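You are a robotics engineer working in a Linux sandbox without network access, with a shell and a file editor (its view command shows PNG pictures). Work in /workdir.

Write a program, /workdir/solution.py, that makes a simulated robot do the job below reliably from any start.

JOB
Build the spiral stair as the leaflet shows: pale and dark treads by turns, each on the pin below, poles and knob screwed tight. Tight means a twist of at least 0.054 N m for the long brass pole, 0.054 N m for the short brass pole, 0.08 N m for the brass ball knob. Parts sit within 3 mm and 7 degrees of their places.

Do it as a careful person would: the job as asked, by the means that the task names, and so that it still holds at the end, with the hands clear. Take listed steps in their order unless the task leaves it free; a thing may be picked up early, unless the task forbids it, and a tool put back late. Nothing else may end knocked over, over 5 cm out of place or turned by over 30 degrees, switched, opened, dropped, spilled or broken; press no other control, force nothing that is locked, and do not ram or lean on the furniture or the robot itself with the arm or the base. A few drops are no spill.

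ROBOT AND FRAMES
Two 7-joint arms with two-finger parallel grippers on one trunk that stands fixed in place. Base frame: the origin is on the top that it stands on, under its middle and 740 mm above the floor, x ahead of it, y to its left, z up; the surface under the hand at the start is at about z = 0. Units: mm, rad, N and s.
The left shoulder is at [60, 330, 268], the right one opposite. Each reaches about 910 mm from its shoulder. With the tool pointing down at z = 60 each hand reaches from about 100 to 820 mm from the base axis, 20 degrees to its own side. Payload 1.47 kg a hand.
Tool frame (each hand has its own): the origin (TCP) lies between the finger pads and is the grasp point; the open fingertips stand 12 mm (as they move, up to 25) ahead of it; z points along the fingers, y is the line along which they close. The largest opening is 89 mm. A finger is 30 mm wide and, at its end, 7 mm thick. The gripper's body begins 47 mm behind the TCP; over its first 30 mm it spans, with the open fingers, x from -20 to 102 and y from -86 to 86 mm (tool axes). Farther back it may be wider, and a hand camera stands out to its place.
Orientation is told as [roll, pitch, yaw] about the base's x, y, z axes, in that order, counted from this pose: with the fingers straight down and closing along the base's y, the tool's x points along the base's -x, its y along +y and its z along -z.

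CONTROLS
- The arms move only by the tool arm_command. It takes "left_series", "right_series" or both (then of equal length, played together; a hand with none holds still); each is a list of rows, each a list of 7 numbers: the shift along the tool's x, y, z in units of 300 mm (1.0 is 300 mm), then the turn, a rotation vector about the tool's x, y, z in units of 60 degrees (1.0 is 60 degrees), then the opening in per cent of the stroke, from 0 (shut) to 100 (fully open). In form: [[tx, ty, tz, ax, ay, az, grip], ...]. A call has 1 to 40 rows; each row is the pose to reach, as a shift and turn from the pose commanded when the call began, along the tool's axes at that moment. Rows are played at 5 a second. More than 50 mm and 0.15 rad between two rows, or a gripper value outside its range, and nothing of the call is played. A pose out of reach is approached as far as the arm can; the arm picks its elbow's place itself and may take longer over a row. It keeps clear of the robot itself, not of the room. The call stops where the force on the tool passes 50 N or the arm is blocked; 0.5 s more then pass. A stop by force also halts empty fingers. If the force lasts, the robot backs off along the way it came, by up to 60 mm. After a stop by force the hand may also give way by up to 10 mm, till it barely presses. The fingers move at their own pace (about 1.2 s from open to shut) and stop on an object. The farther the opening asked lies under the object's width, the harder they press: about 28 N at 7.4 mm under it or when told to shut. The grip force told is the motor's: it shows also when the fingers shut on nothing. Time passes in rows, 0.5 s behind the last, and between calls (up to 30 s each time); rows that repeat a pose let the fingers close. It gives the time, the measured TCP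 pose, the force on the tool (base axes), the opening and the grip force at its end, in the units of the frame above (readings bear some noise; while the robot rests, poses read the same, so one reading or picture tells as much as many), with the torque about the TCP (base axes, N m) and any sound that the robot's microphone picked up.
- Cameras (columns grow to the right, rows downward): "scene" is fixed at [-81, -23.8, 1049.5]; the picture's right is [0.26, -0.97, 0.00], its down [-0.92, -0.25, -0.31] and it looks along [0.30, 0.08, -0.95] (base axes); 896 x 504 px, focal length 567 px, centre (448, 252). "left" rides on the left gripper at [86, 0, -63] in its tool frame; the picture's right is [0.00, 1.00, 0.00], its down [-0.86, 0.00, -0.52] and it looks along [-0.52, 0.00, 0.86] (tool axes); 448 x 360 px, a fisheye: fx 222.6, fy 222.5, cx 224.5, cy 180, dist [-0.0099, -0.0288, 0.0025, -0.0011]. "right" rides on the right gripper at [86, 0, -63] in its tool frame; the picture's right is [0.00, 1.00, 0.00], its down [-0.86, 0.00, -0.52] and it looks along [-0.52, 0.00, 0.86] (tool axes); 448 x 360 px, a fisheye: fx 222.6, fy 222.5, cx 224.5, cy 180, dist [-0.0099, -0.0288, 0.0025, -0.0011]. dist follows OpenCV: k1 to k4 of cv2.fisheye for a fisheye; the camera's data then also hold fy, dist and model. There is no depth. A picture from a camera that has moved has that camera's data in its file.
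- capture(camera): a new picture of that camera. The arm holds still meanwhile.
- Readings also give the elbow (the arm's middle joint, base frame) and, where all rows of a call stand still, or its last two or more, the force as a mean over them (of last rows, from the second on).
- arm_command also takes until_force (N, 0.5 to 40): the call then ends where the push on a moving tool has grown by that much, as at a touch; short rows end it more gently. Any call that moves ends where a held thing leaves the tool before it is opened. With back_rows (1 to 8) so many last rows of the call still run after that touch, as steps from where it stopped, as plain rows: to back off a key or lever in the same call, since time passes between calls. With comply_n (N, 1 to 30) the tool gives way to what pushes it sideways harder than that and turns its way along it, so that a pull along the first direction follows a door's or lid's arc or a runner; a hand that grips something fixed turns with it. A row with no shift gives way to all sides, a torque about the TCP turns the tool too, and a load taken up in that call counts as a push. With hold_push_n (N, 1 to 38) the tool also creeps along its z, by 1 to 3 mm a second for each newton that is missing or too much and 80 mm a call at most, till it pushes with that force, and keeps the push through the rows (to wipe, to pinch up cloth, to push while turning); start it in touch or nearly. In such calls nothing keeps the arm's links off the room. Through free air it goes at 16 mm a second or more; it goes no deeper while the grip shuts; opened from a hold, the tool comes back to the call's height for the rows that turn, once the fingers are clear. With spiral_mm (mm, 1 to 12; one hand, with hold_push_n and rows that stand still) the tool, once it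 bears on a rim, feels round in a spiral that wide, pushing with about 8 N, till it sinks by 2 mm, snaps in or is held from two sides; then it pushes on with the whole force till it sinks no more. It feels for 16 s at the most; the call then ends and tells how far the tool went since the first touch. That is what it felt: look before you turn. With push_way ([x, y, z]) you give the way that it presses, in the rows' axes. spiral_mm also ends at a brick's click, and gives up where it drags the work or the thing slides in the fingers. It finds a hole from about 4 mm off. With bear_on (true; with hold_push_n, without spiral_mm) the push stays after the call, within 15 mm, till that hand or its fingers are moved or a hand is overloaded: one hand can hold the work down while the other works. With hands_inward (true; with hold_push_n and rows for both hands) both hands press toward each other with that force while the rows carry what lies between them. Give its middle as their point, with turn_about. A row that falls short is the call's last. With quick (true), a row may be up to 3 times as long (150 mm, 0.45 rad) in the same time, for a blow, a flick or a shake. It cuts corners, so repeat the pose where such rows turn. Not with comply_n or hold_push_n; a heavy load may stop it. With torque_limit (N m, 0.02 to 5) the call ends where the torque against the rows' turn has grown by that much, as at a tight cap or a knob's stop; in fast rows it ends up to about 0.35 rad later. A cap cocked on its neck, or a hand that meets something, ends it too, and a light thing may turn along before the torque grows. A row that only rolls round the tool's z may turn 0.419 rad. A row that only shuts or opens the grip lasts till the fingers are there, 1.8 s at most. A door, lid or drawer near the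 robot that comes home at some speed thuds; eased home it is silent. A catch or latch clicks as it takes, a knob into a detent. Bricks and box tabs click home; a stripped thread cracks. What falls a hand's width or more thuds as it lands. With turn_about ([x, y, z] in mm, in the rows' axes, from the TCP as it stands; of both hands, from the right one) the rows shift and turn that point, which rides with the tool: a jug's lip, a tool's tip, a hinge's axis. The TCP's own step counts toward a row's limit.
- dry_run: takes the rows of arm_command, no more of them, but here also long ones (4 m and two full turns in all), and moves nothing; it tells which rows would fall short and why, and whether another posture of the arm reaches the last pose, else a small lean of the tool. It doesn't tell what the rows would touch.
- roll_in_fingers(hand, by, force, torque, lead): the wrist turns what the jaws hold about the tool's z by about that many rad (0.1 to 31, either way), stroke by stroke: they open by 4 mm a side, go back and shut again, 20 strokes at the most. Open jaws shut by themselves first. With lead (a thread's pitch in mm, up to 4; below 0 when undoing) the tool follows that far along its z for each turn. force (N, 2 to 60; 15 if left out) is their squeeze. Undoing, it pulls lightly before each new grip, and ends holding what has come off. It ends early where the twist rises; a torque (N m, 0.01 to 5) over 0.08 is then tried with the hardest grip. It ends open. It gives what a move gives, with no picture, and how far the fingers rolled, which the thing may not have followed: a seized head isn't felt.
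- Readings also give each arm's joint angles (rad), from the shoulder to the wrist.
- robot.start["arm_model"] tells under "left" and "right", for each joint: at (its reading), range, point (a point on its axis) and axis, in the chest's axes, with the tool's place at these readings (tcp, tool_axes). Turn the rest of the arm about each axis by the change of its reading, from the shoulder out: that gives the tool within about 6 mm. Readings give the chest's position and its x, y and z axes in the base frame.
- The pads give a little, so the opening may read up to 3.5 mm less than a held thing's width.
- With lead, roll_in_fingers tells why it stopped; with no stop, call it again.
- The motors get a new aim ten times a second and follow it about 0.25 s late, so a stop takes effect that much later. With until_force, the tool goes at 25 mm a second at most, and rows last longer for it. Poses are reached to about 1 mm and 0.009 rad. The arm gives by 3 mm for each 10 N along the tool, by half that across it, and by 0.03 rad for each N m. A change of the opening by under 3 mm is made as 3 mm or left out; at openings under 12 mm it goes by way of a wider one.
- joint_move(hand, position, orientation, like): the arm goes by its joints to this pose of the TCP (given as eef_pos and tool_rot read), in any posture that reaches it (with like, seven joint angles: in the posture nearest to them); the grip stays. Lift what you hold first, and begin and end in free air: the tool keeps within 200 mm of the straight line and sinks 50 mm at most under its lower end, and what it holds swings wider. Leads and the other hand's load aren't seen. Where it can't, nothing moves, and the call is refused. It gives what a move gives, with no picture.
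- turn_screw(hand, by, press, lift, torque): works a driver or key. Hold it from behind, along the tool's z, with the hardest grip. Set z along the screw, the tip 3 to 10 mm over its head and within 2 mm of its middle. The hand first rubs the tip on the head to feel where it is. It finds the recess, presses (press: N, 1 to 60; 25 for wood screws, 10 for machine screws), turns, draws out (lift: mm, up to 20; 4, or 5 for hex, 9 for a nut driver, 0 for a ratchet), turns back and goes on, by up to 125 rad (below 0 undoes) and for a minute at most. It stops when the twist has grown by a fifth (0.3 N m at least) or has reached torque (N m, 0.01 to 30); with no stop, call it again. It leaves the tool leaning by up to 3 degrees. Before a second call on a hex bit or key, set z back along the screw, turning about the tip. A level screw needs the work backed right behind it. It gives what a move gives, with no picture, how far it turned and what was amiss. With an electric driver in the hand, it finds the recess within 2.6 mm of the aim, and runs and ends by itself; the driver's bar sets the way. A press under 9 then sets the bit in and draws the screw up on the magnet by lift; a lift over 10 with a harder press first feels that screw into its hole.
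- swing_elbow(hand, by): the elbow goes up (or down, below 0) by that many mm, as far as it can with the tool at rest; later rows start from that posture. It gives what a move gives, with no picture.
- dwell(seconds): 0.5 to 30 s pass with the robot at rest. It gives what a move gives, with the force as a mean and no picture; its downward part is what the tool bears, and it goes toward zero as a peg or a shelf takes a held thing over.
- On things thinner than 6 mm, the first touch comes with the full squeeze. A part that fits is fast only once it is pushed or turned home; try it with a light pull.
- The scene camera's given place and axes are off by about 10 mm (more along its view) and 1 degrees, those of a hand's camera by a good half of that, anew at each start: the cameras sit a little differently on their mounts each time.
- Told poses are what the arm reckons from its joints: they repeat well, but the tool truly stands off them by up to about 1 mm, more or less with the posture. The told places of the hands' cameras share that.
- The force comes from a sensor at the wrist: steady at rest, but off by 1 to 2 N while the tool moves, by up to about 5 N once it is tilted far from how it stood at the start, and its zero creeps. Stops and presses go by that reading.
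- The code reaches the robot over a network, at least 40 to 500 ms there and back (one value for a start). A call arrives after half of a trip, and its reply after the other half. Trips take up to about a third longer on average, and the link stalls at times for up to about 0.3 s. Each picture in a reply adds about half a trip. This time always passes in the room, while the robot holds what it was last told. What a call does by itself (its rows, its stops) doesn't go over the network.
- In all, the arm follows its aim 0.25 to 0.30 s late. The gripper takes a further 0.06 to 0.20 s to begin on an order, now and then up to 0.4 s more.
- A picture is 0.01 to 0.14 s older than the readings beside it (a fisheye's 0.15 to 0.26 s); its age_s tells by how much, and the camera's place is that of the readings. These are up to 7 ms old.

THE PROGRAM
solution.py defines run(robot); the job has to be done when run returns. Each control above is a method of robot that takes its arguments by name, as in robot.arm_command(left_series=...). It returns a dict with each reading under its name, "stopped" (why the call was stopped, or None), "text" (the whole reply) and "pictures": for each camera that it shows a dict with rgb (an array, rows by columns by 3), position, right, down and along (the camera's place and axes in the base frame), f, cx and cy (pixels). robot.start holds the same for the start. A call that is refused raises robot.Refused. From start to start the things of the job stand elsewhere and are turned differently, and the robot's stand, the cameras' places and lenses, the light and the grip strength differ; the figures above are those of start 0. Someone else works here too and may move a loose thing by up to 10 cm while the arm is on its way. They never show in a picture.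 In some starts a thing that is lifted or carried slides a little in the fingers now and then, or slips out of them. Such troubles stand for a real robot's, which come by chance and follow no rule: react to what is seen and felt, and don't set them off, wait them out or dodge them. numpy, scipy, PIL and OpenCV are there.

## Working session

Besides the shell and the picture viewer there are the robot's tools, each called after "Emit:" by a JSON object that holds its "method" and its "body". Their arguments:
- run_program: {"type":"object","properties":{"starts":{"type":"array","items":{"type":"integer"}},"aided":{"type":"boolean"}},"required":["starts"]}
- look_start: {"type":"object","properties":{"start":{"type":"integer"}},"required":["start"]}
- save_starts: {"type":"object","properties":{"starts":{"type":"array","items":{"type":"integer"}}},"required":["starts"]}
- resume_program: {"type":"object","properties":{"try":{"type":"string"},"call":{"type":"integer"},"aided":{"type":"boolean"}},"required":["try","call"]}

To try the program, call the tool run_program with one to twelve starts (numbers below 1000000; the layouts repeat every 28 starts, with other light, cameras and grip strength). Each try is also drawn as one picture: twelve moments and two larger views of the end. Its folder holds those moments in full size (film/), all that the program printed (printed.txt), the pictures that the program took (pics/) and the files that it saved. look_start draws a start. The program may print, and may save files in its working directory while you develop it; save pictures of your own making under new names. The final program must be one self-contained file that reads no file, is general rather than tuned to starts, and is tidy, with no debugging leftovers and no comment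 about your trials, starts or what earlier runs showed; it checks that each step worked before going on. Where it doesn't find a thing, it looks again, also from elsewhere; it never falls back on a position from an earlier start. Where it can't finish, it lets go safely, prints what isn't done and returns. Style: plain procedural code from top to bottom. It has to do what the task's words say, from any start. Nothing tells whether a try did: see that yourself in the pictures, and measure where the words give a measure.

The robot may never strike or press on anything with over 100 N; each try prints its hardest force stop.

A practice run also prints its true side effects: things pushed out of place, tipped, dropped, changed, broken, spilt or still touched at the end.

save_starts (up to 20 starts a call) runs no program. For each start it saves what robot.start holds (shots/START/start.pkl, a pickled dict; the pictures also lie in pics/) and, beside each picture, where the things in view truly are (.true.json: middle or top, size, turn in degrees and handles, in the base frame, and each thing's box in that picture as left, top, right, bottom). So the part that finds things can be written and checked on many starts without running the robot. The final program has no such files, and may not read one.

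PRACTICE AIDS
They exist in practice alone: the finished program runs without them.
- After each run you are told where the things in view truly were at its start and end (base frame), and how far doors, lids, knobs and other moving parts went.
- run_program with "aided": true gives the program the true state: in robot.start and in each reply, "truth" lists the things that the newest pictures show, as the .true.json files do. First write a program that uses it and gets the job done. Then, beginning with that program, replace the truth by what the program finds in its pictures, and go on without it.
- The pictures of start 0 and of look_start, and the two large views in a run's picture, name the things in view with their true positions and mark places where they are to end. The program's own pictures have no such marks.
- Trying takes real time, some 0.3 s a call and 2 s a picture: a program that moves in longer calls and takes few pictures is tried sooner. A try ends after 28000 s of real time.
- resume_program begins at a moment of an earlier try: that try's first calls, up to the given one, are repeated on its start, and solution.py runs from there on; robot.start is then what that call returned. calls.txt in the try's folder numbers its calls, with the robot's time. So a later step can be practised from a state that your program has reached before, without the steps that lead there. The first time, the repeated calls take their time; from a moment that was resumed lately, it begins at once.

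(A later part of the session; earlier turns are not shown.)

```bash
cd /workdir && cat src/a_shapes.py src/b_vision.py
```

```text
"""Build the model spiral stair: long pole, seven treads, short pole, four treads, landing, knob.

Everything is found with the hand cameras, by laying the parts' outlines over the pictures.
Lengths are in mm, angles in rad. A pose is a pair (position, rotation matrix).
"""
from types import SimpleNamespace as Record

import cv2
import numpy as np
from scipy.spatial.distance import cdist
from scipy.spatial.transform import Rotation

DEG = np.pi / 180
UP = np.array([0.0, 0.0, 1.0])
HANDS = ("right", "left")


class Trouble(Exception):
    """A step that did not work."""


# ---------------------------------------------------------------- poses

def turn(vector):
    """The rotation matrix of a rotation vector."""
    return cv2.Rodrigues(np.asarray(vector, float))[0]


def turn_between(R0, R1):
    """The rotation vector, in base axes, that leads from R0 to R1."""
    return Rotation.from_matrix(R1 @ R0.T).as_rotvec()


def spin(angle):
    return turn(angle * UP)


def wrap(angle):
    return (angle + np.pi) % (2 * np.pi) - np.pi


def heading(R):
    """The turn about the vertical of a part or a tool, told by its y axis."""
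    return np.arctan2(-R[0, 1], R[1, 1])


def lean(R):
    return np.arccos(min(abs(R[2, 2]), 1.0))


def tool_axes(roll, pitch, yaw):
    return Rotation.from_euler("xyz", [roll, pitch, yaw]).as_matrix() @ np.diag([-1.0, 1.0, -1.0])


def chain(a, b):
    return a[0] + a[1] @ b[0], a[1] @ b[1]


def invert(pose):
    return -pose[0] @ pose[1], pose[1].T


def shifted(pose, shift):
    return pose[0] + shift, pose[1]


def outward(pose, points):
    return points @ pose[1].T + pose[0]


def inward(pose, points):
    return (points - pose[0]) @ pose[1]


def polar(radius, degrees):
    return radius * np.cos(degrees * DEG), radius * np.sin(degrees * DEG)


def norm(vectors):
    return np.linalg.norm(vectors, axis=-1)


# ---------------------------------------------------------------- the kit

MAT_TOP = 10.0
BOSS_TOP = 29.0          # over the plinth's foot
RISE = 17.0              # of one tread
FIRST_PIN = 120 * DEG    # in the plinth's axes
STUD = 9.0
THREAD = 3.0             # the last part of a stud, which has to be screwed
BALL_MIDDLE = 19.0       # over the knob's foot
POLE_BODY = {"long pole": 119.0, "short pole": 86.0}
WEDGE = {"tread": 15 * DEG, "landing": 35 * DEG}   # the middle of a step's plate


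def prism(corners, z0, z1):
    return Record(form="prism", corners=np.array(corners, float), z0=z0, z1=z1)


def block(x0, x1, y0, y1, z0, z1):
    return prism([[x0, y0], [x1, y0], [x1, y1], [x0, y1]], z0, z1)


def rod(xy, r, z0, z1, rims=()):
    return Record(form="rod", xy=np.array(xy, float), r=r, z0=z0, z1=z1, rims=rims)


def rim(xy, r, z):
    return Record(form="rim", xy=np.array(xy, float), r=r, rims=(z,))


def ball(xy, r, z):
    return Record(form="ball", middle=np.array([*xy, z], float), r=r)


def step_shape(end, balusters, height):
    """A hub with a wedge of a plate. The origin is under the hub, the pin's hole lies on x."""
    arc = [polar(68, a) for a in np.linspace(-9.2, end, round(end / 8) + 2)]
    solids = [prism([polar(12, -89)] + arc + [polar(12, end + 80)], 0, 6),
              rod((0, 0), 12, 0, RISE, (0, RISE)), rim((0, 0), 6.4, RISE), rim((57.2, 0), 2.8, 6)]
    for angle in balusters:
        solids += [rod(polar(63.2, angle), 1.27, 6, height), ball(polar(63.2, angle), 2.3, height)]
    return solids


def pole_shape(body):
    return [rod((0, 0), 6, 0, body - 1.2, (0, body - 1.2)), rod((0, 0), 3, body - 1.2, body + STUD - 0.6, (body + STUD - 0.6,))]


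SHAPES = {
    "plinth": [block(-80, 80, -80, 80, 0, 16.7), rod((0, 0), 12, 16.7, BOSS_TOP, (16.7, BOSS_TOP)),
               rod((0, 0), 3, BOSS_TOP, 37.4, (37.4,)), rod(polar(57.2, 120), 4.5, 16.7, BOSS_TOP, (16.7, BOSS_TOP)),
               rod(polar(57.2, 120), 2, BOSS_TOP, 34.5)],
    "tread": step_shape(38.8, [10.5], 62.6) + [rod(polar(57.2, 30), 4.5, 6, RISE, (RISE,)), rod(polar(57.2, 30), 2, RISE, 22.5)],
    "landing": step_shape(78.8, [10.5, 31.5, 52.5, 73.5], 69),
    "long pole": pole_shape(POLE_BODY["long pole"]),
    "short pole": pole_shape(POLE_BODY["short pole"]),
    "knob": [rod((0, 0), 9, 0, 11, (0,)), ball((0, 0), 12, BALL_MIDDLE)],
    "holder": [block(-40, 40, -11, 11, 0, 18)],
    "boss": [rod((0, 0), 12, 16.7, BOSS_TOP, (16.7, BOSS_TOP)), rod((0, 0), 3, BOSS_TOP, 37.4, (37.4,))],
}


def spheres_of(solids):
    """Spheres (x, y, z, r) that stand in for a shape where clearances are reckoned."""
    found = []
    for s in solids:
        if s.form == "ball":
            found.append([*s.middle, s.r])
        elif s.form == "rod":
            r = max(s.r, 3)
            found += [[*s.xy, z, r + 1] for z in np.linspace(s.z0 + r / 2, s.z1 - r / 2, int((s.z1 - s.z0) / (1.5 * r)) + 2)]
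        elif s.form == "prism":
            r, middle = (s.z1 - s.z0) / 2 + 1, s.corners.mean(0)
            inset = s.corners - (s.corners - middle) / norm(s.corners - middle)[:, None] * r
            for share in np.linspace(1, 0, int(norm(inset - middle).min() / (3 * r)) + 2, endpoint=False):
                ring = middle + share * (inset - middle)
                for a, b in zip(ring, np.roll(ring, -1, 0)):
                    found += [[*xy, (s.z0 + s.z1) / 2, r] for xy in np.linspace(a, b, int(norm(b - a) / (2 * r)) + 1, endpoint=False)]
    return np.array(found)


SPHERES = {kind: spheres_of(solids) for kind, solids in SHAPES.items()}
SPHERES["landing"] = np.vstack([SPHERES["landing"], [[*polar(63.2, a), 65, 5] for a in range(10, 78, 6)]])


def spheres_at(kind, pose):
    return np.c_[outward(pose, SPHERES[kind][:, :3]), SPHERES[kind][:, 3]]


def hand_boxes(width):
    """The gripper with its camera as boxes (x0, x1, y0, y1, z0, z1) in the tool's axes."""
    half, tip = width / 2, 25 - 13 * (max(width - 30, 0) / 59) ** 2
    finger = [[-10, 10, half, half + 8, tip - 12, tip], [-16, 16, half, half + 13, -45, tip - 6],
              [-8, 8, half, half + 32, -45, tip - 43], [-8, 8, half, min(half + 51, 86), -62, -31]]
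    other = [[x0, x1, -y1, -y0, z0, z1] for x0, x1, y0, y1, z0, z1 in finger]
    body = [[-27, 27, -53, 53, -85, -43], [-38, 38, -53, 53, -160, -85], [-53, 0, -18, 18, -120, -77],
            [38, 80, -12, 12, -120, -86], [70, 104, -22, 22, -90, -56]]
    return np.array(finger + other + body, float)


# ---------------------------------------------------------------- pictures

COLOUR_MIX = np.array([[0.3, 0.4, 0.2], [1.5, -1.5, 0], [0.5, 0.5, -1]], np.float32)


def edge_field(colour, floor=1.5):
    """Each pixel's edge direction, as the cosine and sine of its double; strong and weak edges count alike."""
    gx, gy = (cv2.Sobel(colour, cv2.CV_32F, dx, 1 - dx, scale=1 / 8) for dx in (1, 0))
    xx, yy, xy = (gx * gx).sum(2), (gy * gy).sum(2), (gx * gy).sum(2)
    return np.dstack([xx - yy, 2 * xy]) / (cv2.GaussianBlur(xx + yy, (0, 0), 1.0) + (xx + yy) + 2 * floor ** 2)[..., None] * 2


def make_view(picture, arm):
    """A hand camera's picture with all that is needed to lay outlines over it."""
    rgb = np.asarray(picture["rgb"], np.float32)
    u, _, vt = np.linalg.svd(np.array([picture["right"], picture["down"], picture["along"]], float).T)
    even = cv2.GaussianBlur(16 * np.sqrt(rgb + 4) @ COLOUR_MIX.T, (0, 0), 0.6)
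    field = edge_field(even, 2.5)
    view = Record(arm=arm, tool=arm.pose, rgb=rgb, colour=rgb @ COLOUR_MIX.T, even=even, field=field,
                  soft_field=cv2.GaussianBlur(field, (0, 0), 1.3), told=(np.array(picture["position"], float), u @ vt),
                  focus=np.array([picture["f"], picture.get("fy", picture["f"])]), lens=np.array(picture["dist"]),
                  centre=np.array([picture["cx"], picture["cy"]]))
    mount_view(view)
    view.open = np.zeros(rgb.shape[:2], np.uint8)
    cv2.circle(view.open, tuple(int(c) for c in view.centre), 219, 1, -1)
    view.open[:3] = view.open[305:] = 0
    for box in hand_boxes(arm.width)[:8]:
        uv = project(view, outward(view.tool, hand_corners(box[None] + [-1, 1, -1, 1, 0, 1])))
        cv2.fillConvexPoly(view.open, cv2.convexHull(np.round(uv).astype(np.int32)), 0)
    return view


def mount_view(view):
    view.eye, view.axes = chain(view.told, (view.arm.mount[:3], turn(view.arm.mount[3:])))


def project(view, points):
    X = (points - view.eye) @ view.axes
    r = np.maximum(np.hypot(X[..., 0], X[..., 1]), 1e-9)
    angle = np.arctan2(r, X[..., 2])
    a2, k = np.minimum(angle, 1.35) ** 2, view.lens
    return X[..., :2] * (angle * (1 + a2 * (k[0] + a2 * (k[1] + a2 * (k[2] + a2 * k[3])))) / r)[..., None] * view.focus + view.centre


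def sample(image, uv, how=cv2.INTER_LINEAR):
    """An image's values at a table of pixel positions."""
    uv = uv.astype(np.float32)
    return cv2.remap(image, uv[..., 0], uv[..., 1], how)


def in_sight(view, uv):
    return sample(view.open, uv.reshape(-1, uv.shape[-2], 2), cv2.INTER_NEAREST).reshape(uv.shape[:-1]) > 0


# ---------------------------------------------------------------- outlines

def outline(solids, eye, spacing):
    """Points and directions along a shape's edges and silhouettes, as seen from the eye."""
    points, ways = [], []

    def line(a, b):
        a, b = np.array(a, float), np.array(b, float)
        count = int(norm(b - a) / spacing) + 1
        points.append(a + (np.arange(count)[:, None] + 0.5) / count * (b - a))
        ways.append(np.tile((b - a) / norm(b - a), (count, 1)))

    def ring(middle, r, u, v):
        angles = np.linspace(0, 2 * np.pi, int(2 * np.pi * r / spacing) + 3, endpoint=False)[:, None]
        points.append(middle + r * (np.cos(angles) * u + np.sin(angles) * v))
        ways.append(np.cos(angles) * v - np.sin(angles) * u)

    for s in solids:
        if s.form == "prism":
            for a, b in zip(s.corners, np.roll(s.corners, -1, 0)):
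                line([*a, s.z0], [*b, s.z0])
                line([*a, s.z1], [*b, s.z1])
        elif s.form == "ball":
            sight = (eye - s.middle) / norm(eye - s.middle)
            u = np.cross(sight, [0.02, 0.01, 1])
            sine = s.r / norm(eye - s.middle)
            ring(s.middle + sight * s.r * sine, s.r * np.sqrt(1 - sine ** 2), u / norm(u), np.cross(sight, u) / norm(u))
        else:
            for z in s.rims:
                ring(np.array([*s.xy, z]), s.r, *np.eye(3)[:2])
            toward = eye[:2] - s.xy
            if s.form == "rod" and norm(toward) > s.r:
                for angle in np.arctan2(toward[1], toward[0]) + np.array([-1, 1]) * np.arccos(s.r / norm(toward)):
                    xy = s.xy + polar(s.r, angle / DEG)
                    line([*xy, s.z0], [*xy, s.z1])
    return np.vstack(points), np.vstack(ways)


def hidden(solids, points, eye, grow):
    """Which points a shape, grown by that much, hides from the eye."""
    sight, out = eye - points, np.zeros(len(points), bool)
    climb = np.where(abs(sight[:, 2]) < 1e-9, 1e-9, sight[:, 2])
    for s in solids:
        if s.form == "ball":
            t = np.clip(((s.middle - points) * sight).sum(1) / (sight * sight).sum(1), 0, 1)
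            out |= norm(points + t[:, None] * sight - s.middle) < s.r + grow
        elif s.form != "rim":
            ta, tb = (s.z0 - grow - points[:, 2]) / climb, (s.z1 + grow - points[:, 2]) / climb
            first, last = np.maximum(np.minimum(ta, tb), 0), np.minimum(np.maximum(ta, tb), 1)
            if s.form == "rod":
                offset, way = points[:, :2] - s.xy, sight[:, :2]
                t = np.clip(-(offset * way).sum(1) / np.maximum((way * way).sum(1), 1e-9), first, np.maximum(first, last))
                out |= (first < last) & (norm(offset + t[:, None] * way) < s.r + grow)
            else:
                sides = np.roll(s.corners, -1, 0) - s.corners
                normals = sides[:, ::-1] * [1, -1] / norm(sides)[:, None]
                rate = sight[:, :2] @ normals.T
                rate[abs(rate) < 1e-9] = 1e-9
                t = ((normals * s.corners).sum(1) + grow - points[:, :2] @ normals.T) / rate
                out |= np.maximum(first, np.where(rate < 0, t, 0).max(1)) < np.minimum(last, np.where(rate > 0, t, 1).min(1))
    return out


def seen_edges(view, group, pose, blockers=()):
    """The visible edge points of a group of (kind, pose within the group), with their pixels and normals."""
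    members = [(kind, chain(pose, inner)) for kind, inner in group]
    points, ways = [], []
    for kind, where in members:
        eye = inward(where, view.eye)
        p, w = outline(SHAPES[kind], eye, max(norm(eye) / 110, 1.0))
        own = ~hidden(SHAPES[kind], p, eye, -0.12)
        p, w = outward(where, p[own]), w[own] @ where[1].T
        free = np.ones(len(p), bool)
        for other_kind, other in members + list(blockers):
            if other is not where:
                free &= ~hidden(SHAPES[other_kind], inward(other, p), inward(other, view.eye), 0.3)
        points.append(p[free])
        ways.append(w[free])
    points, ways = np.vstack(points), np.vstack(ways)
    if not len(points):
        return points, points[:, :2], points[:, :2]
    uv = project(view, points)
    along = project(view, points + 0.1 * ways) - uv
    keep = in_sight(view, uv) & (norm(along) * norm(points - view.eye) > 0.03 * view.focus[0])
    return points[keep], uv[keep], along[keep, ::-1] * [1, -1] / norm(along[keep])[:, None]


def nearest_edges(view, uv, normals, reach):
    """How many pixels along each normal the picture's edge lies, and how much that counts."""
    steps = np.arange(-reach - 1, reach + 1.01, 0.5)
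    lines = uv[:, None] + steps[:, None] * normals[:, None]
    aside = 0.8 * normals[:, None, ::-1] * [-1, 1]
    profile = sum(sample(view.colour, lines + k * aside, cv2.INTER_CUBIC) for k in (-1, 0, 1)) / 3
    slope = norm(profile[:, 2:] - profile[:, :-2])
    peaks = np.where((slope[:, 1:-1] >= slope[:, 2:]) & (slope[:, 1:-1] > slope[:, :-2]), slope[:, 1:-1], 0)
    best = (peaks * np.exp(-0.5 * (steps[2:-2] / (0.8 * reach)) ** 2)).argmax(1)
    before, top, after = (slope[np.arange(len(uv)), best + k] for k in range(3))
    offsets = steps[best + 2] + 0.25 * (before - after) / np.minimum(before - 2 * top + after, -1e-6)
    return np.where(peaks.max(1) > 0, offsets, 0), np.clip((np.where(peaks.max(1) > 0, top, 0) - 3) / 20, 0, 1)


def pixel_rates(view, points, normals):
    """How far each point's picture moves along its normal for a mm along x, y and z."""
    uv = project(view, points)
    return np.stack([((project(view, points + 0.1 * e) - uv) * normals).sum(1) / 0.1 for e in np.eye(3)], 1)


def agreement(field, uv, normals):
    """How well the picture's edges at these pixels run the way the outline does, from -1 to 1."""
    values = sample(field, uv.reshape(-1, uv.shape[-2], 2)).reshape(uv.shape)
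    return values[..., 0] * (normals[..., 0] ** 2 - normals[..., 1] ** 2) + values[..., 1] * 2 * normals[..., 0] * normals[..., 1]


def alone(kind):
    return [(kind, (np.zeros(3), np.eye(3)))]


def quality(views, group, pose, blockers=()):
    """The share of an outline that the pictures bear out."""
    total, count = 0.0, 20
    for view in views:
        _, uv, normals = seen_edges(view, group, pose, blockers)
        if len(uv):
            total, count = total + agreement(view.field, uv, normals).sum(), count + len(uv)
    return total / count


def fit(views, group, pose, freedom, reaches=(5, 3, 2, 1.5), blockers=(), expected=None):
    """Shift and turn an outline onto the pictures' edges. Freedom is how far from the expected pose
    it may be along and about x, y and z."""
    expected = expected or pose
    pull = np.diag(0.5 / np.array(freedom, float) ** 2)
    for reach in reaches:
        rows, offsets, weights = [np.zeros((0, 6))], [[]], [[]]
        for view in views:
            points, uv, normals = seen_edges(view, group, pose, blockers)
            if len(points):
                rates = pixel_rates(view, points, normals)
                offset, weight = nearest_edges(view, uv, normals, reach)
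                rows.append(np.c_[rates, np.cross(points - pose[0], rates)])
                offsets.append(offset)
                weights.append(weight)
        J, offsets, weights = np.vstack(rows), np.concatenate(offsets), np.concatenate(weights)
        back, change = np.r_[expected[0] - pose[0], turn_between(pose[1], expected[1])], np.zeros(6)
        for width in (2, 1, 0.5, 0.5):
            w = weights / (1 + ((offsets - J @ change) / max(width * reach / 3, 0.3)) ** 2)
            change = np.linalg.solve(J.T @ (J * w[:, None]) + pull, J.T @ (w * offsets) + pull @ back)
        pose = pose[0] + change[:3], turn(change[3:]) @ pose[1]
    return pose


def likeliest(views, kind, poses, count):
    """The few of many poses whose outlines lie best on the pictures, none much like another."""
    places, turns = np.array([p for p, _ in poses]), np.array([R for _, R in poses])
    points, ways = FACES[kind]
    points, ways = places[:, None] + points @ turns.transpose(0, 2, 1), ways @ turns.transpose(0, 2, 1)
    scores = 0
    for view in views:
        uv = project(view, points)
        along = project(view, points + 0.1 * ways) - uv
        normals = along[..., ::-1] * [1, -1] / np.maximum(norm(along), 1e-9)[..., None]
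        scores = scores + (agreement(view.soft_field, uv, normals) * in_sight(view, uv)).sum(1)
    chosen = []
    for _ in range(count):
        best = scores.argmax()
        chosen.append(poses[best])
        scores[norm(points - points[best]).max(1) < 5] = -np.inf
    return chosen


def upper_edges(solids):
    """The edges that show from above, with thin rods as lines: enough to compare many poses quickly."""
    eye = np.array([1.0, 1.0, 1e4])
    points, ways = outline([s for s in solids if s.form != "ball"], eye, 4.0)
    keep = ~hidden(solids, points, eye, -0.12) & (points[:, 2] > 1) & (ways[:, 2] < 0.5)
    rods = [[*s.xy, z] for s in solids if s.form == "rod" and s.r < 2 for z in np.arange(s.z0 + 6, s.z1, 6)]
    return np.vstack([points[keep], *rods]), np.vstack([ways[keep], *[UP] * len(rods)])


FACES = {kind: upper_edges(SHAPES[kind]) for kind in ("plinth", "tread", "landing")}


# ---------------------------------------------------------------- finding the parts

GOOD = 0.5   # the quality at which an outline counts as found
CELL = 1.5   # of the plans that are searched for round and for brass things
LEVEL = (50, 50, 0.3, 0.002, 0.002, 1)
LOOSE = (50, 50, 10, 0.2, 0.2, 1)
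KNOB_LYING = turn([0, 81 * DEG, 0])


def ring_kernel(radii):
    y, x = np.mgrid[-11:12, -11:12] * CELL
    band = sum(np.exp(-0.5 * ((np.hypot(x, y) - r) / 1.1) ** 2) / r for r in radii)
    angle = 2 * np.arctan2(y, x)
    return [(band * wave(angle) / band.sum()).astype(np.float32) for wave in (np.cos, np.sin)]


def plan(views, area, z, radii=None):
    """Over an area (x0, x1, y0, y1) at a height: how well rings of these radii show, or else how brassy it is."""
    x, y = np.meshgrid(np.arange(area[0], area[1], CELL), np.arange(area[2], area[3], CELL))
    cells = np.dstack([x, y, np.full_like(x, z)])
    total, weights = np.zeros(x.shape), np.full(x.shape, 0.3)
    for view in views:
        uv = project(view, cells)
        slant = norm(cells[..., :2] - view.eye[:2]) / (view.eye[2] - z)
        weight = cv2.erode(in_sight(view, uv).astype(np.uint8), np.ones((9, 9))) * np.clip(1.5 - slant, 0, 1) ** 2
        if radii:
            field = edge_field(sample(view.even, uv), 2.5)
            value = sum(cv2.filter2D(field[..., i], -1, kernel) for i, kernel in enumerate(ring_kernel(radii)))
        else:
            rgb = sample(view.rgb, uv) + 6
            value = cv2.erode(cv2.GaussianBlur(np.log(rgb[..., 1] / rgb[..., 2]), (0, 0), 1), np.ones((3, 3)))
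        total, weights = total + weight * value, weights + weight
    return total / weights


def peaks(values, area, count):
    """The places of a plan's highest peaks."""
    values = values.astype(np.float32)
    rows, columns = np.nonzero(values == cv2.dilate(values, np.ones((15, 15))))
    order = np.argsort(-values[rows, columns])[:count]
    return np.c_[area[0] + columns[order] * CELL, area[2] + rows[order] * CELL]


def best_views(views, point, count=3):
    """The views that show a point and its surroundings best."""
    around = point + np.array([[0, 0, 0], [0, 0, 0], [35, 0, 0], [-35, 0, 0], [0, 35, 0], [0, -35, 0]])
    merits = [in_sight(v, project(v, around)).mean() ** 2 * (v.eye - point)[2] / norm(v.eye - point) ** 2 for v in views]
    return [views[i] for i in np.argsort(merits)[::-1][:count] if merits[i] > 0.25 * max(merits)]


def best_fit(views, kind, guesses, freedom, blockers=()):
    """The part that comes of the best of several guesses."""
    poses = [fit(views, alone(kind), guess, freedom, blockers=blockers) for guess in guesses]
    marks = [quality(views, alone(kind), pose, blockers) for pose in poses]
    return Record(kind=kind, pose=poses[int(np.argmax(marks))], quality=max(marks))


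def find_stair(views, area, group):
    """The plinth with what has been built on it: its pose and its quality."""
    top = MAT_TOP + BOSS_TOP + RISE * sum(kind in WEDGE for kind, _ in group)
    found = [(None, 0.0)]
    for xy in peaks(plan(views, area, top, [12]) + plan(views, area, top), area, 6):
        near = best_views(views, np.array([*xy, 30]), 1)
        guesses = [(np.array([*xy, MAT_TOP]), spin(a)) for a in np.arange(0, 360, 2) * DEG]
        for guess in likeliest(near, "plinth", guesses, 5) if near else ():
            pose = fit(near, group, guess, (50, 50, 5, 0.02, 0.02, 1))
            found.append((pose, quality(near, group, pose)))
    return max(found, key=lambda entry: entry[1])


def finger_edges(view):
    """Points along the silhouettes of the wide open fingers, with their pixels and normals."""
    edges = np.array([[[-15, 44.75, -22], [-15, 44.75, 6]], [[-11, 44.4, 10], [11, 44.4, 10]],
                      [[15, 46, 10.2], [15, 50, 10.2]], [[15, 52, 7], [15, 52, -2]]])
    lines = [np.linspace(*edge * [1, side, 1], int(norm(edge[1] - edge[0])) + 2) for edge in edges for side in (1, -1)]
    points, ahead = (outward(view.tool, np.vstack([line[part] for line in lines])) for part in (slice(-1), slice(1, None)))
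    uv = project(view, points)
    along = project(view, ahead) - uv
    return points, uv, along[:, ::-1] * [1, -1] / norm(along)[:, None]


def calibrate(views, plinth):
    """Work out how a hand's camera really sits, from its fingers and from the plinth as seen from several sides.
    Returns the plinth's pose."""
    arm, sightings = views[0].arm, []
    for view in views:
        guesses = [shifted(plinth, [dx, dy, 0]) for dx in range(-20, 21, 2) for dy in range(-20, 21, 2)]
        seen = best_fit([view], "plinth", likeliest([view], "plinth", guesses, 2), (50, 50, 8, 0.02, 0.02, 0.05))
        points, uv, normals = seen_edges(view, alone("plinth"), seen.pose)
        if len(uv) > 150 and seen.quality > 0.45:
            offsets, weights = nearest_edges(view, uv, normals, 1.5)
            sightings.append((view, inward(seen.pose, points), uv + offsets[:, None] * normals, normals, weights))
    if len(sightings) < 2:
        raise Trouble(f"the {arm.name} camera does not make out the plinth")
    pose = np.array([*plinth[0][:2], MAT_TOP]), spin(heading(plinth[1]))
    pull = np.diag([0, 0, 0] + [0.1] * 3 + [3e4] * 3)
    for width, finger_reach in ((20, 0), (5, 0), (2, 0), (1, 0), (3, 7), (2, 5), (1, 3), (0.6, 2), (0.5, 2), (0.5, 2)):
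        measured = []
        for view, own, targets, normals, weights in sightings:
            points = outward(pose, own)
            measured.append((view, points, normals, ((targets - project(view, points)) * normals).sum(1), weights, 1))
        for view in views if finger_reach else ():
            points, uv, normals = finger_edges(view)
            measured.append((view, points, normals, *nearest_edges(view, uv, normals, finger_reach), 0))
        matrix, wish = pull, -pull @ np.r_[0, 0, 0, arm.mount]
        for view, points, normals, offsets, weights, on_plinth in measured:
            rates = pixel_rates(view, points, normals)
            J = np.c_[on_plinth * rates[:, :2], on_plinth * np.cross(points - pose[0], rates)[:, 2],
                      -rates @ view.axes, -np.cross(points - view.eye, rates) @ view.axes]
            w = weights / (1 + (offsets / width) ** 2)
            matrix, wish = matrix + J.T @ (J * w[:, None]), wish + J.T @ (w * offsets)
        change = np.linalg.solve(matrix, wish)
        pose, arm.mount = (pose[0] + [*change[:2], 0], spin(change[2]) @ pose[1]), arm.mount + change[3:]
        for view in views:
            mount_view(view)
    return pose


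LEANS = [np.eye(3)] + [turn(np.array([*polar(size * DEG, way), 0])) for size in (9, 17) for way in range(0, 360, 60)]


def step_at(views, top, kinds, blockers):
    """The tread or landing whose hub's top is about here."""
    near, found = best_views(views, top), []
    for kind in kinds if near else ():
        guesses = [(top - RISE * tip[:, 2], tip @ spin(a)) for a in np.arange(0, 360, 4) * DEG for tip in LEANS]
        found.append(best_fit(near, kind, likeliest(near, kind, guesses, 2), LOOSE, blockers))
    return max(found, key=lambda part: part.quality, default=None)


def brightness(views, part):
    """How light a step's plate is against the rest of the pictures."""
    spots = outward(part.pose, np.array([[*polar(r, a), 6] for r in (24, 32, 40, 48) for a in (2, 10, 18, 26)]))
    values = []
    for view in best_views(views, spots.mean(0)):
        uv = project(view, spots)
        seen = in_sight(view, uv)
        if seen.any():
            values.append(np.median(sample(view.rgb, uv[None])[0, seen, 1]) / np.median(view.rgb[view.open > 0, 1]))
    return np.median(values) if values else np.nan


def find_steps(views, area, known, count, blockers=()):
    """Treads and landings in an area, other than the known parts."""
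    layers = {z: plan(views, area, z, [6.4, 12]) for z in (RISE, RISE + MAT_TOP / 2, RISE + MAT_TOP)}
    found = []
    for xy in peaks(np.max(list(layers.values()), 0), area, count):
        cell = int(round((xy[1] - area[2]) / CELL)), int(round((xy[0] - area[0]) / CELL))
        top = np.array([*xy, max(layers, key=lambda z: layers[z][cell])])
        if all(norm(top[:2] - part.pose[0][:2]) > 20 for part in known + found):
            part = step_at(views, top, ("tread", "landing"), blockers)
            if part and part.quality > GOOD:
                part.brightness = brightness(views, part)
                found.append(part)
    return found


def knob_at(views, middle, blockers=()):
    """The knob, standing or lying, whose ball is about here."""
    turns = [np.eye(3)] + [spin(a) @ KNOB_LYING for a in np.arange(0, 360, 20) * DEG]
    return best_fit(views, "knob", [(middle - BALL_MIDDLE * R[:, 2], R) for R in turns], (8, 8, 6, 0.002, 0.002, 0.3), blockers)


def find_knob(views, area, known, blockers=()):
    found = []
    for xy in peaks(plan(views, area, 21) + plan(views, area, 21, [12]), area, 8):
        middle = np.array([*xy, 21])
        near = best_views(views, middle)
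        if near and all(sphere_gap(spheres_at(part.kind, part.pose), np.array([[*middle, 0]])) > 3 for part in known):
            found.append(knob_at(near, middle, blockers))
    return max(found, key=lambda part: part.quality, default=None)


def find_pole(views, area, kind, known, blockers=()):
    found = []
    for xy in peaks(np.min([plan(views, area, z) for z in (45, 65, 85)], 0), area, 10):
        foot = np.array([*xy, MAT_TOP])
        near = best_views(views, foot + 70 * UP, 4)
        if near and all(norm(xy - part.pose[0][:2]) > 15 for part in known):
            guesses = [(foot + [*shift, 0], np.eye(3)) for shift in ((0, 0), (4, 0), (-4, 0), (0, 4), (0, -4))]
            found.append(best_fit(near, kind, guesses, (8, 8, 1, 0.005, 0.005, 0.001), blockers))
    return max(found, key=lambda part: part.quality, default=None)
```

```bash
cd /workdir && cat src/c_motion.py
```

```text
# ---------------------------------------------------------------- the arms and the room round them

def make_arm(start, name):
    model, chest = start["arm_model"][name], np.array(start["chest position"])
    axes = np.array(model["axis"], float)
    u, _, vt = np.linalg.svd(np.array(model["tool_axes"], float).T)
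    return Record(name=name, side=1 if name == "right" else -1, at=np.array(model["at"]), limits=np.array(model["range"]),
                  points=np.array(model["point"]) + chest, axes=axes / norm(axes)[:, None],
                  tool=(np.array(model["tcp"]) + chest, u @ vt), mount=np.zeros(6), grip=100.0, held=None, parked=False)


def forward(arm, q):
    """The tool's pose and the joints' points and axes at these joint angles."""
    shift, R, points, axes = np.zeros(3), np.eye(3), [], []
    for point, axis, change in zip(arm.points, arm.axes, q - arm.at):
        points.append(R @ point + shift)
        axes.append(R @ axis)
        step = turn(axis * change)
        shift, R = shift + R @ (point - step @ point), R @ step
    return chain((shift, R), arm.tool), np.array(points), np.array(axes)


def solve(arm, pose, q, free=range(7)):
    """The joint angles nearest to q that reach a pose, or None."""
    q, free = np.array(q, float), list(free)
    for _ in range(30):
        (p, R), points, axes = forward(arm, q)
        error = np.r_[(pose[0] - p) / 300, turn_between(R, pose[1])]
        if norm(error) < 2e-3:
            return q
        J = np.c_[np.cross(axes, p - points) / 300, axes].T[:, free]
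        change = J.T @ np.linalg.solve(J @ J.T + 1e-4 * np.eye(6), error)
        q[free] += change * min(1, 0.5 / abs(change).max())
    return None


def posture(arm, pose):
    """The joint angles with the elbow up that reach a pose, or None."""
    wrist = pose[0] - 250 * pose[1][:, 2] - arm.points[0]
    bearing = np.arctan2(wrist[1], wrist[0])
    guess = [bearing * arm.side, 0.2, 0, 1.8, 0, 1.2, arm.side * (bearing - heading(pose[1]) - np.pi)]
    q = solve(arm, pose, guess, (0, 1, 3, 4, 5, 6))
    if q is not None:
        q[6] = wrap(q[6])
    return q


def within_limits(arm, q, margin):
    return q is not None and bool(np.all((q > arm.limits[:, 0] + margin) & (q < arm.limits[:, 1] - margin)))


def link_spheres(arm, q):
    """Spheres over the arm: seven on the column and upper arm, then the elbow, forearm and wrist."""
    (tcp, R), points, axes = forward(arm, q)
    shoulder, elbow, wrist, flange = points[1], points[3], points[5], tcp - 160 * R[:, 2]
    forearm = axes[4] * np.sign(axes[4] @ (wrist - elbow))
    links = [(shoulder * [1, 1, 0], shoulder - 90 * UP, 4, 66), (shoulder, (shoulder + elbow) / 2, 3, 78),
             ((shoulder + 3 * elbow) / 4, elbow, 2, 78), (wrist - 250 * forearm, wrist, 6, 56),
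             (flange - 95 * R[:, 2], flange - 10 * R[:, 2], 3, 50)]
    return np.array([[*middle, r] for a, b, n, r in links for middle in np.linspace(a, b, n)])


def hand_corners(boxes):
    return np.vstack([boxes[:, [i, j, k]] for i in (0, 1) for j in (2, 3) for k in (4, 5)])


def box_gap(boxes, spheres):
    beyond = np.maximum(boxes[:, 0::2] - spheres[:, None, :3], spheres[:, None, :3] - boxes[:, 1::2])
    return (norm(np.maximum(beyond, 0)) + np.minimum(beyond.max(2), 0) - spheres[:, 3:]).min()


def sphere_gap(a, b):
    return (cdist(a[:, :3], b[:, :3]) - a[:, 3:] - b[:, 3]).min()


def bench_round(x, y):
    """What the arms keep out of round a plinth at (x, y): boxes, and the leaning leaflet with its side edges."""
    far = 2000
    boxes = [[-far, far, -far, far, -far, -3],                          # the bench
             [x - 135, x + 205, y - 405, y + 405, -far, MAT_TOP - 3],   # the mat
             [x + 385, far, -far, far, -far, far],                      # the wall behind
             [-far, far, -far, y - 650, -far, far],                     # the wall on the right
             [x + 200, far, -far, far, 590, far],                       # the shelf
             [x - 150, far, y + 450, far, -far, 45],                    # cloths beside the mat
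             [x - 150, far, y + 490, far, -far, 100],
             [x - 100, far, -far, y - 425, -far, 60],
             [-far, 70, -50, 50, -far, 95], [-far, 20, -40, 40, -far, far]]   # the scene camera's post
    edges = [[x + 221 + 0.485 * up, y + side, 0.875 * up, 7] for side in (-236, 220) for up in range(0, 310, 12)]
    return Record(boxes=np.array(boxes, float), edges=np.array(edges), middle=np.array([x, y]))


def partner(job, arm):
    return job.arms[HANDS[arm.name == "right"]]


def things(job):
    return job.built + job.loose + job.fixtures


def obstacles(job, arm, without=()):
    """Spheres over the things that stand about and over the other arm."""
    other = partner(job, arm)
    hand = outward(other.aim, np.array([[0, 0, 0], [0, -35, -50], [0, 35, -50], [60, 0, -80], [-10, 0, -110]], float))
    parts = [spheres_at(part.kind, part.pose) for part in things(job) if not any(part is out for out in (arm.held, *without))]
    return np.vstack(parts + [job.bench.edges, link_spheres(other, other.q) + [0, 0, 0, 40], np.c_[hand, np.full(5, 70)]])


def clearance(job, arm, q, pose, width, cloud, load=None):
    """The smallest gap round the arm, its hand and the hand's load (spheres in the tool's axes)."""
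    boxes, links = hand_boxes(width), link_spheres(arm, q)
    corners = outward(pose, hand_corners(boxes))
    probes = np.vstack([np.c_[corners, np.zeros(len(corners))], links[6:]])
    near = np.vstack([cloud[norm(cloud[:, :3] - pose[0]) < 200 + cloud[:, 3]], links[:7] + [0, 0, 0, 10]])
    gaps = [box_gap(boxes, np.c_[inward(pose, near[:, :3]), near[:, 3]]), sphere_gap(links[6:], cloud),
            sphere_gap(links[13:], links[:6]) + 20]
    if load is not None:
        carried = np.c_[outward(pose, load[:, :3]), load[:, 3]]
        probes = np.vstack([probes, carried])
        gaps.append(sphere_gap(carried, near))
    x, y, z = (probes[:, :3] - [*job.bench.middle, 0]).T
    gaps.append((np.max([(215 - x) * 0.875 + z * 0.485, z - 270, y - 225, -241 - y], 0) - probes[:, 3]).min())   # the leaflet
    probes[:len(corners), 2] += 8 * (inward(pose, corners)[:, 2] > 0)   # the fingertips may come close to the bench
    return min(*gaps, box_gap(job.bench.boxes, probes))


# ---------------------------------------------------------------- moving

def take_readings(job, reply):
    for arm in job.arms.values():
        arm.pose = np.array(reply[arm.name + "_eef_pos"], float), tool_axes(*reply[arm.name + "_tool_rot"])
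        arm.q = np.array(reply[arm.name + "_joint angles"], float)
        arm.width = reply[arm.name + "_gripper_width"]
        arm.force = np.array(reply[arm.name + "_ft_force"], float)
        arm.moment = np.array(reply[arm.name + "_moment"], float)
    return reply


def at_pose(a, b, mm=3.0, angle=0.025):
    return norm(a[0] - b[0]) < mm and norm(turn_between(a[1], b[1])) < angle


def sweep(start, end, step=40.0):
    """Poses along the straight way from start to end, a row apart."""
    shift, swing = end[0] - start[0], turn_between(start[1], end[1])
    rows = int(max(norm(shift) / step, norm(swing) / 0.13)) + 1
    return [(start[0] + share * shift, turn(share * swing) @ start[1]) for share in np.arange(1, rows + 1) / rows]


def play(job, arm, poses, **options):
    """Send poses to an arm as rows. Returns why it stopped, or None."""
    while poses:
        batch, poses = poses[:40], poses[40:]
        rows = [[*(inward(arm.aim, p) / 300), *(turn_between(arm.aim[1], R) @ arm.aim[1] / (60 * DEG)), arm.grip] for p, R in batch]
        reply = take_readings(job, job.robot.arm_command(**{arm.name + "_series": np.array(rows).tolist()}, **options))
        arm.parked = False
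        if reply["stopped"] or "hold_push_n" in options or not at_pose(arm.pose, batch[-1], 5.0, 0.04):
            arm.aim = arm.pose
            return reply["stopped"] or (None if "hold_push_n" in options else "it fell short")
        arm.aim = batch[-1]
    return None


def move(job, arm, pose, step=40.0):
    """A straight move through free air, which ends at rest."""
    stopped = play(job, arm, sweep(arm.aim, pose, step) + [pose] * 2)
    if stopped:
        raise Trouble(f"the {arm.name} arm stopped: {stopped}")


def feel(job, arm, pose, force, step=4.0):
    """A straight move that ends at a touch. Returns whether something stopped it."""
    return play(job, arm, sweep(arm.aim, pose, step), until_force=force) is not None


def set_grip(job, arm, percent):
    arm.grip = float(percent)
    play(job, arm, [arm.aim] * 3)


def line_gap(job, arm, q, poses, width, cloud, load=None):
    """The smallest gap along poses that are played as rows, and the joint angles at their end."""
    gap = np.inf
    for pose in poses:
        q = solve(arm, pose, q)
        if not within_limits(arm, q, 0.03):
            return -np.inf, None
        gap = min(gap, clearance(job, arm, q, pose, width, cloud, load))
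    return gap, q


def find_route(job, arm, goal, least=6.0, margin=14.0):
    """The lowest roomy way to a pose: straight up, across by the joints, straight down. None if there is none."""
    cloud, width = obstacles(job, arm), max(arm.width, arm.grip * 0.89)
    load = None if arm.held is None else spheres_at(arm.held.kind, arm.in_hand)
    q_goal = posture(arm, goal)
    if not within_limits(arm, q_goal, 0.08):
        return None
    at_start, at_goal = (min(margin, clearance(job, arm, q, pose, width, cloud, load)) - 3
                         for q, pose in ((arm.q, arm.aim), (q_goal, goal)))
    best, least_lack = None, margin - least
    for height in [goal[0][2]] + [h for h in range(120, 441, 40) if h > goal[0][2] + 10]:
        top, over = (shifted(pose, max(height - pose[0][2], 0) * UP) for pose in (arm.aim, goal))
        rising, q_top = line_gap(job, arm, arm.q, sweep(arm.aim, top, 25), width, cloud, load)
        q_over = posture(arm, over)
        if rising < min(at_start, 3) or not within_limits(arm, q_over, 0.08):
            continue
        if line_gap(job, arm, q_over, sweep(over, goal, 25), width, cloud, load)[0] < np.clip(at_goal, 1, 3):
            continue
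        for via in ([], [(q_top + q_over) / 2 + [0, -0.35, 0, 0.25, 0, 0, 0]]):
            stops = [q_top] + via + [q_over]
            way = [q for a, b in zip(stops, stops[1:]) for q in np.linspace(a, b, int(abs(b - a).max() / 0.06) + 2)[1:]]
            ramp, lack = 2.0 * np.arange(len(way)), 0.0
            for q, need in zip(way, np.minimum(np.minimum(at_start + ramp, at_goal + ramp[::-1]), margin)):
                gap = clearance(job, arm, q, forward(arm, q)[0], width, cloud, load) if within_limits(arm, q, 0.05) else -np.inf
                lack = max(lack, need - gap if gap > min(at_start, 2) else np.inf)
                if lack >= least_lack:
                    break
            if lack < least_lack:
                best, least_lack = (top, stops, over), lack
            if lack == 0:
                return best
    return best


def travel(job, arm, goal):
    """Bring a hand, with what it holds, to a pose in free air."""
    route = find_route(job, arm, goal, 2.0)
    if route is None:
        raise Trouble(f"no clear way for the {arm.name} arm")
    top, stops, over = route
    if not at_pose(arm.aim, top):
        move(job, arm, top)
    hops = [q for a, b in zip(stops, stops[1:]) for q in np.linspace(a, b, int(abs(b - a).max() / 1.3) + 2)[1:]]
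    for q, pose in zip(hops, [forward(arm, q)[0] for q in hops[:-1]] + [over]):
        angles = Rotation.from_matrix(pose[1] @ tool_axes(0, 0, 0).T).as_euler("xyz")
        try:
            reply = job.robot.joint_move(hand=arm.name, position=pose[0].tolist(), orientation=angles.tolist(), like=q.tolist())
        except job.robot.Refused as refusal:
            raise Trouble(f"the {arm.name} arm cannot go there: {refusal}")
        take_readings(job, reply)
        arm.aim, arm.parked = pose if at_pose(arm.pose, pose) else arm.pose, False
        if reply["stopped"]:
            raise Trouble(f"the {arm.name} arm stopped: {reply['stopped']}")
    move(job, arm, goal)


def camera_over(xy, height, pitch, yaw):
    """The tool's pose that puts its camera at a height over a spot."""
    R = tool_axes(0, pitch, yaw)
    return np.array([*xy, height]) - R @ [86, 0, -63], R


def rest_pose(job, arm):
    x, y = job.bench.middle
    return np.array([x + 5, y - arm.side * 400, 250]), tool_axes(0, 0, -arm.side * 130 * DEG)


def park(job, arm):
    if not arm.parked:
        travel(job, arm, rest_pose(job, arm))
        arm.parked = True
```

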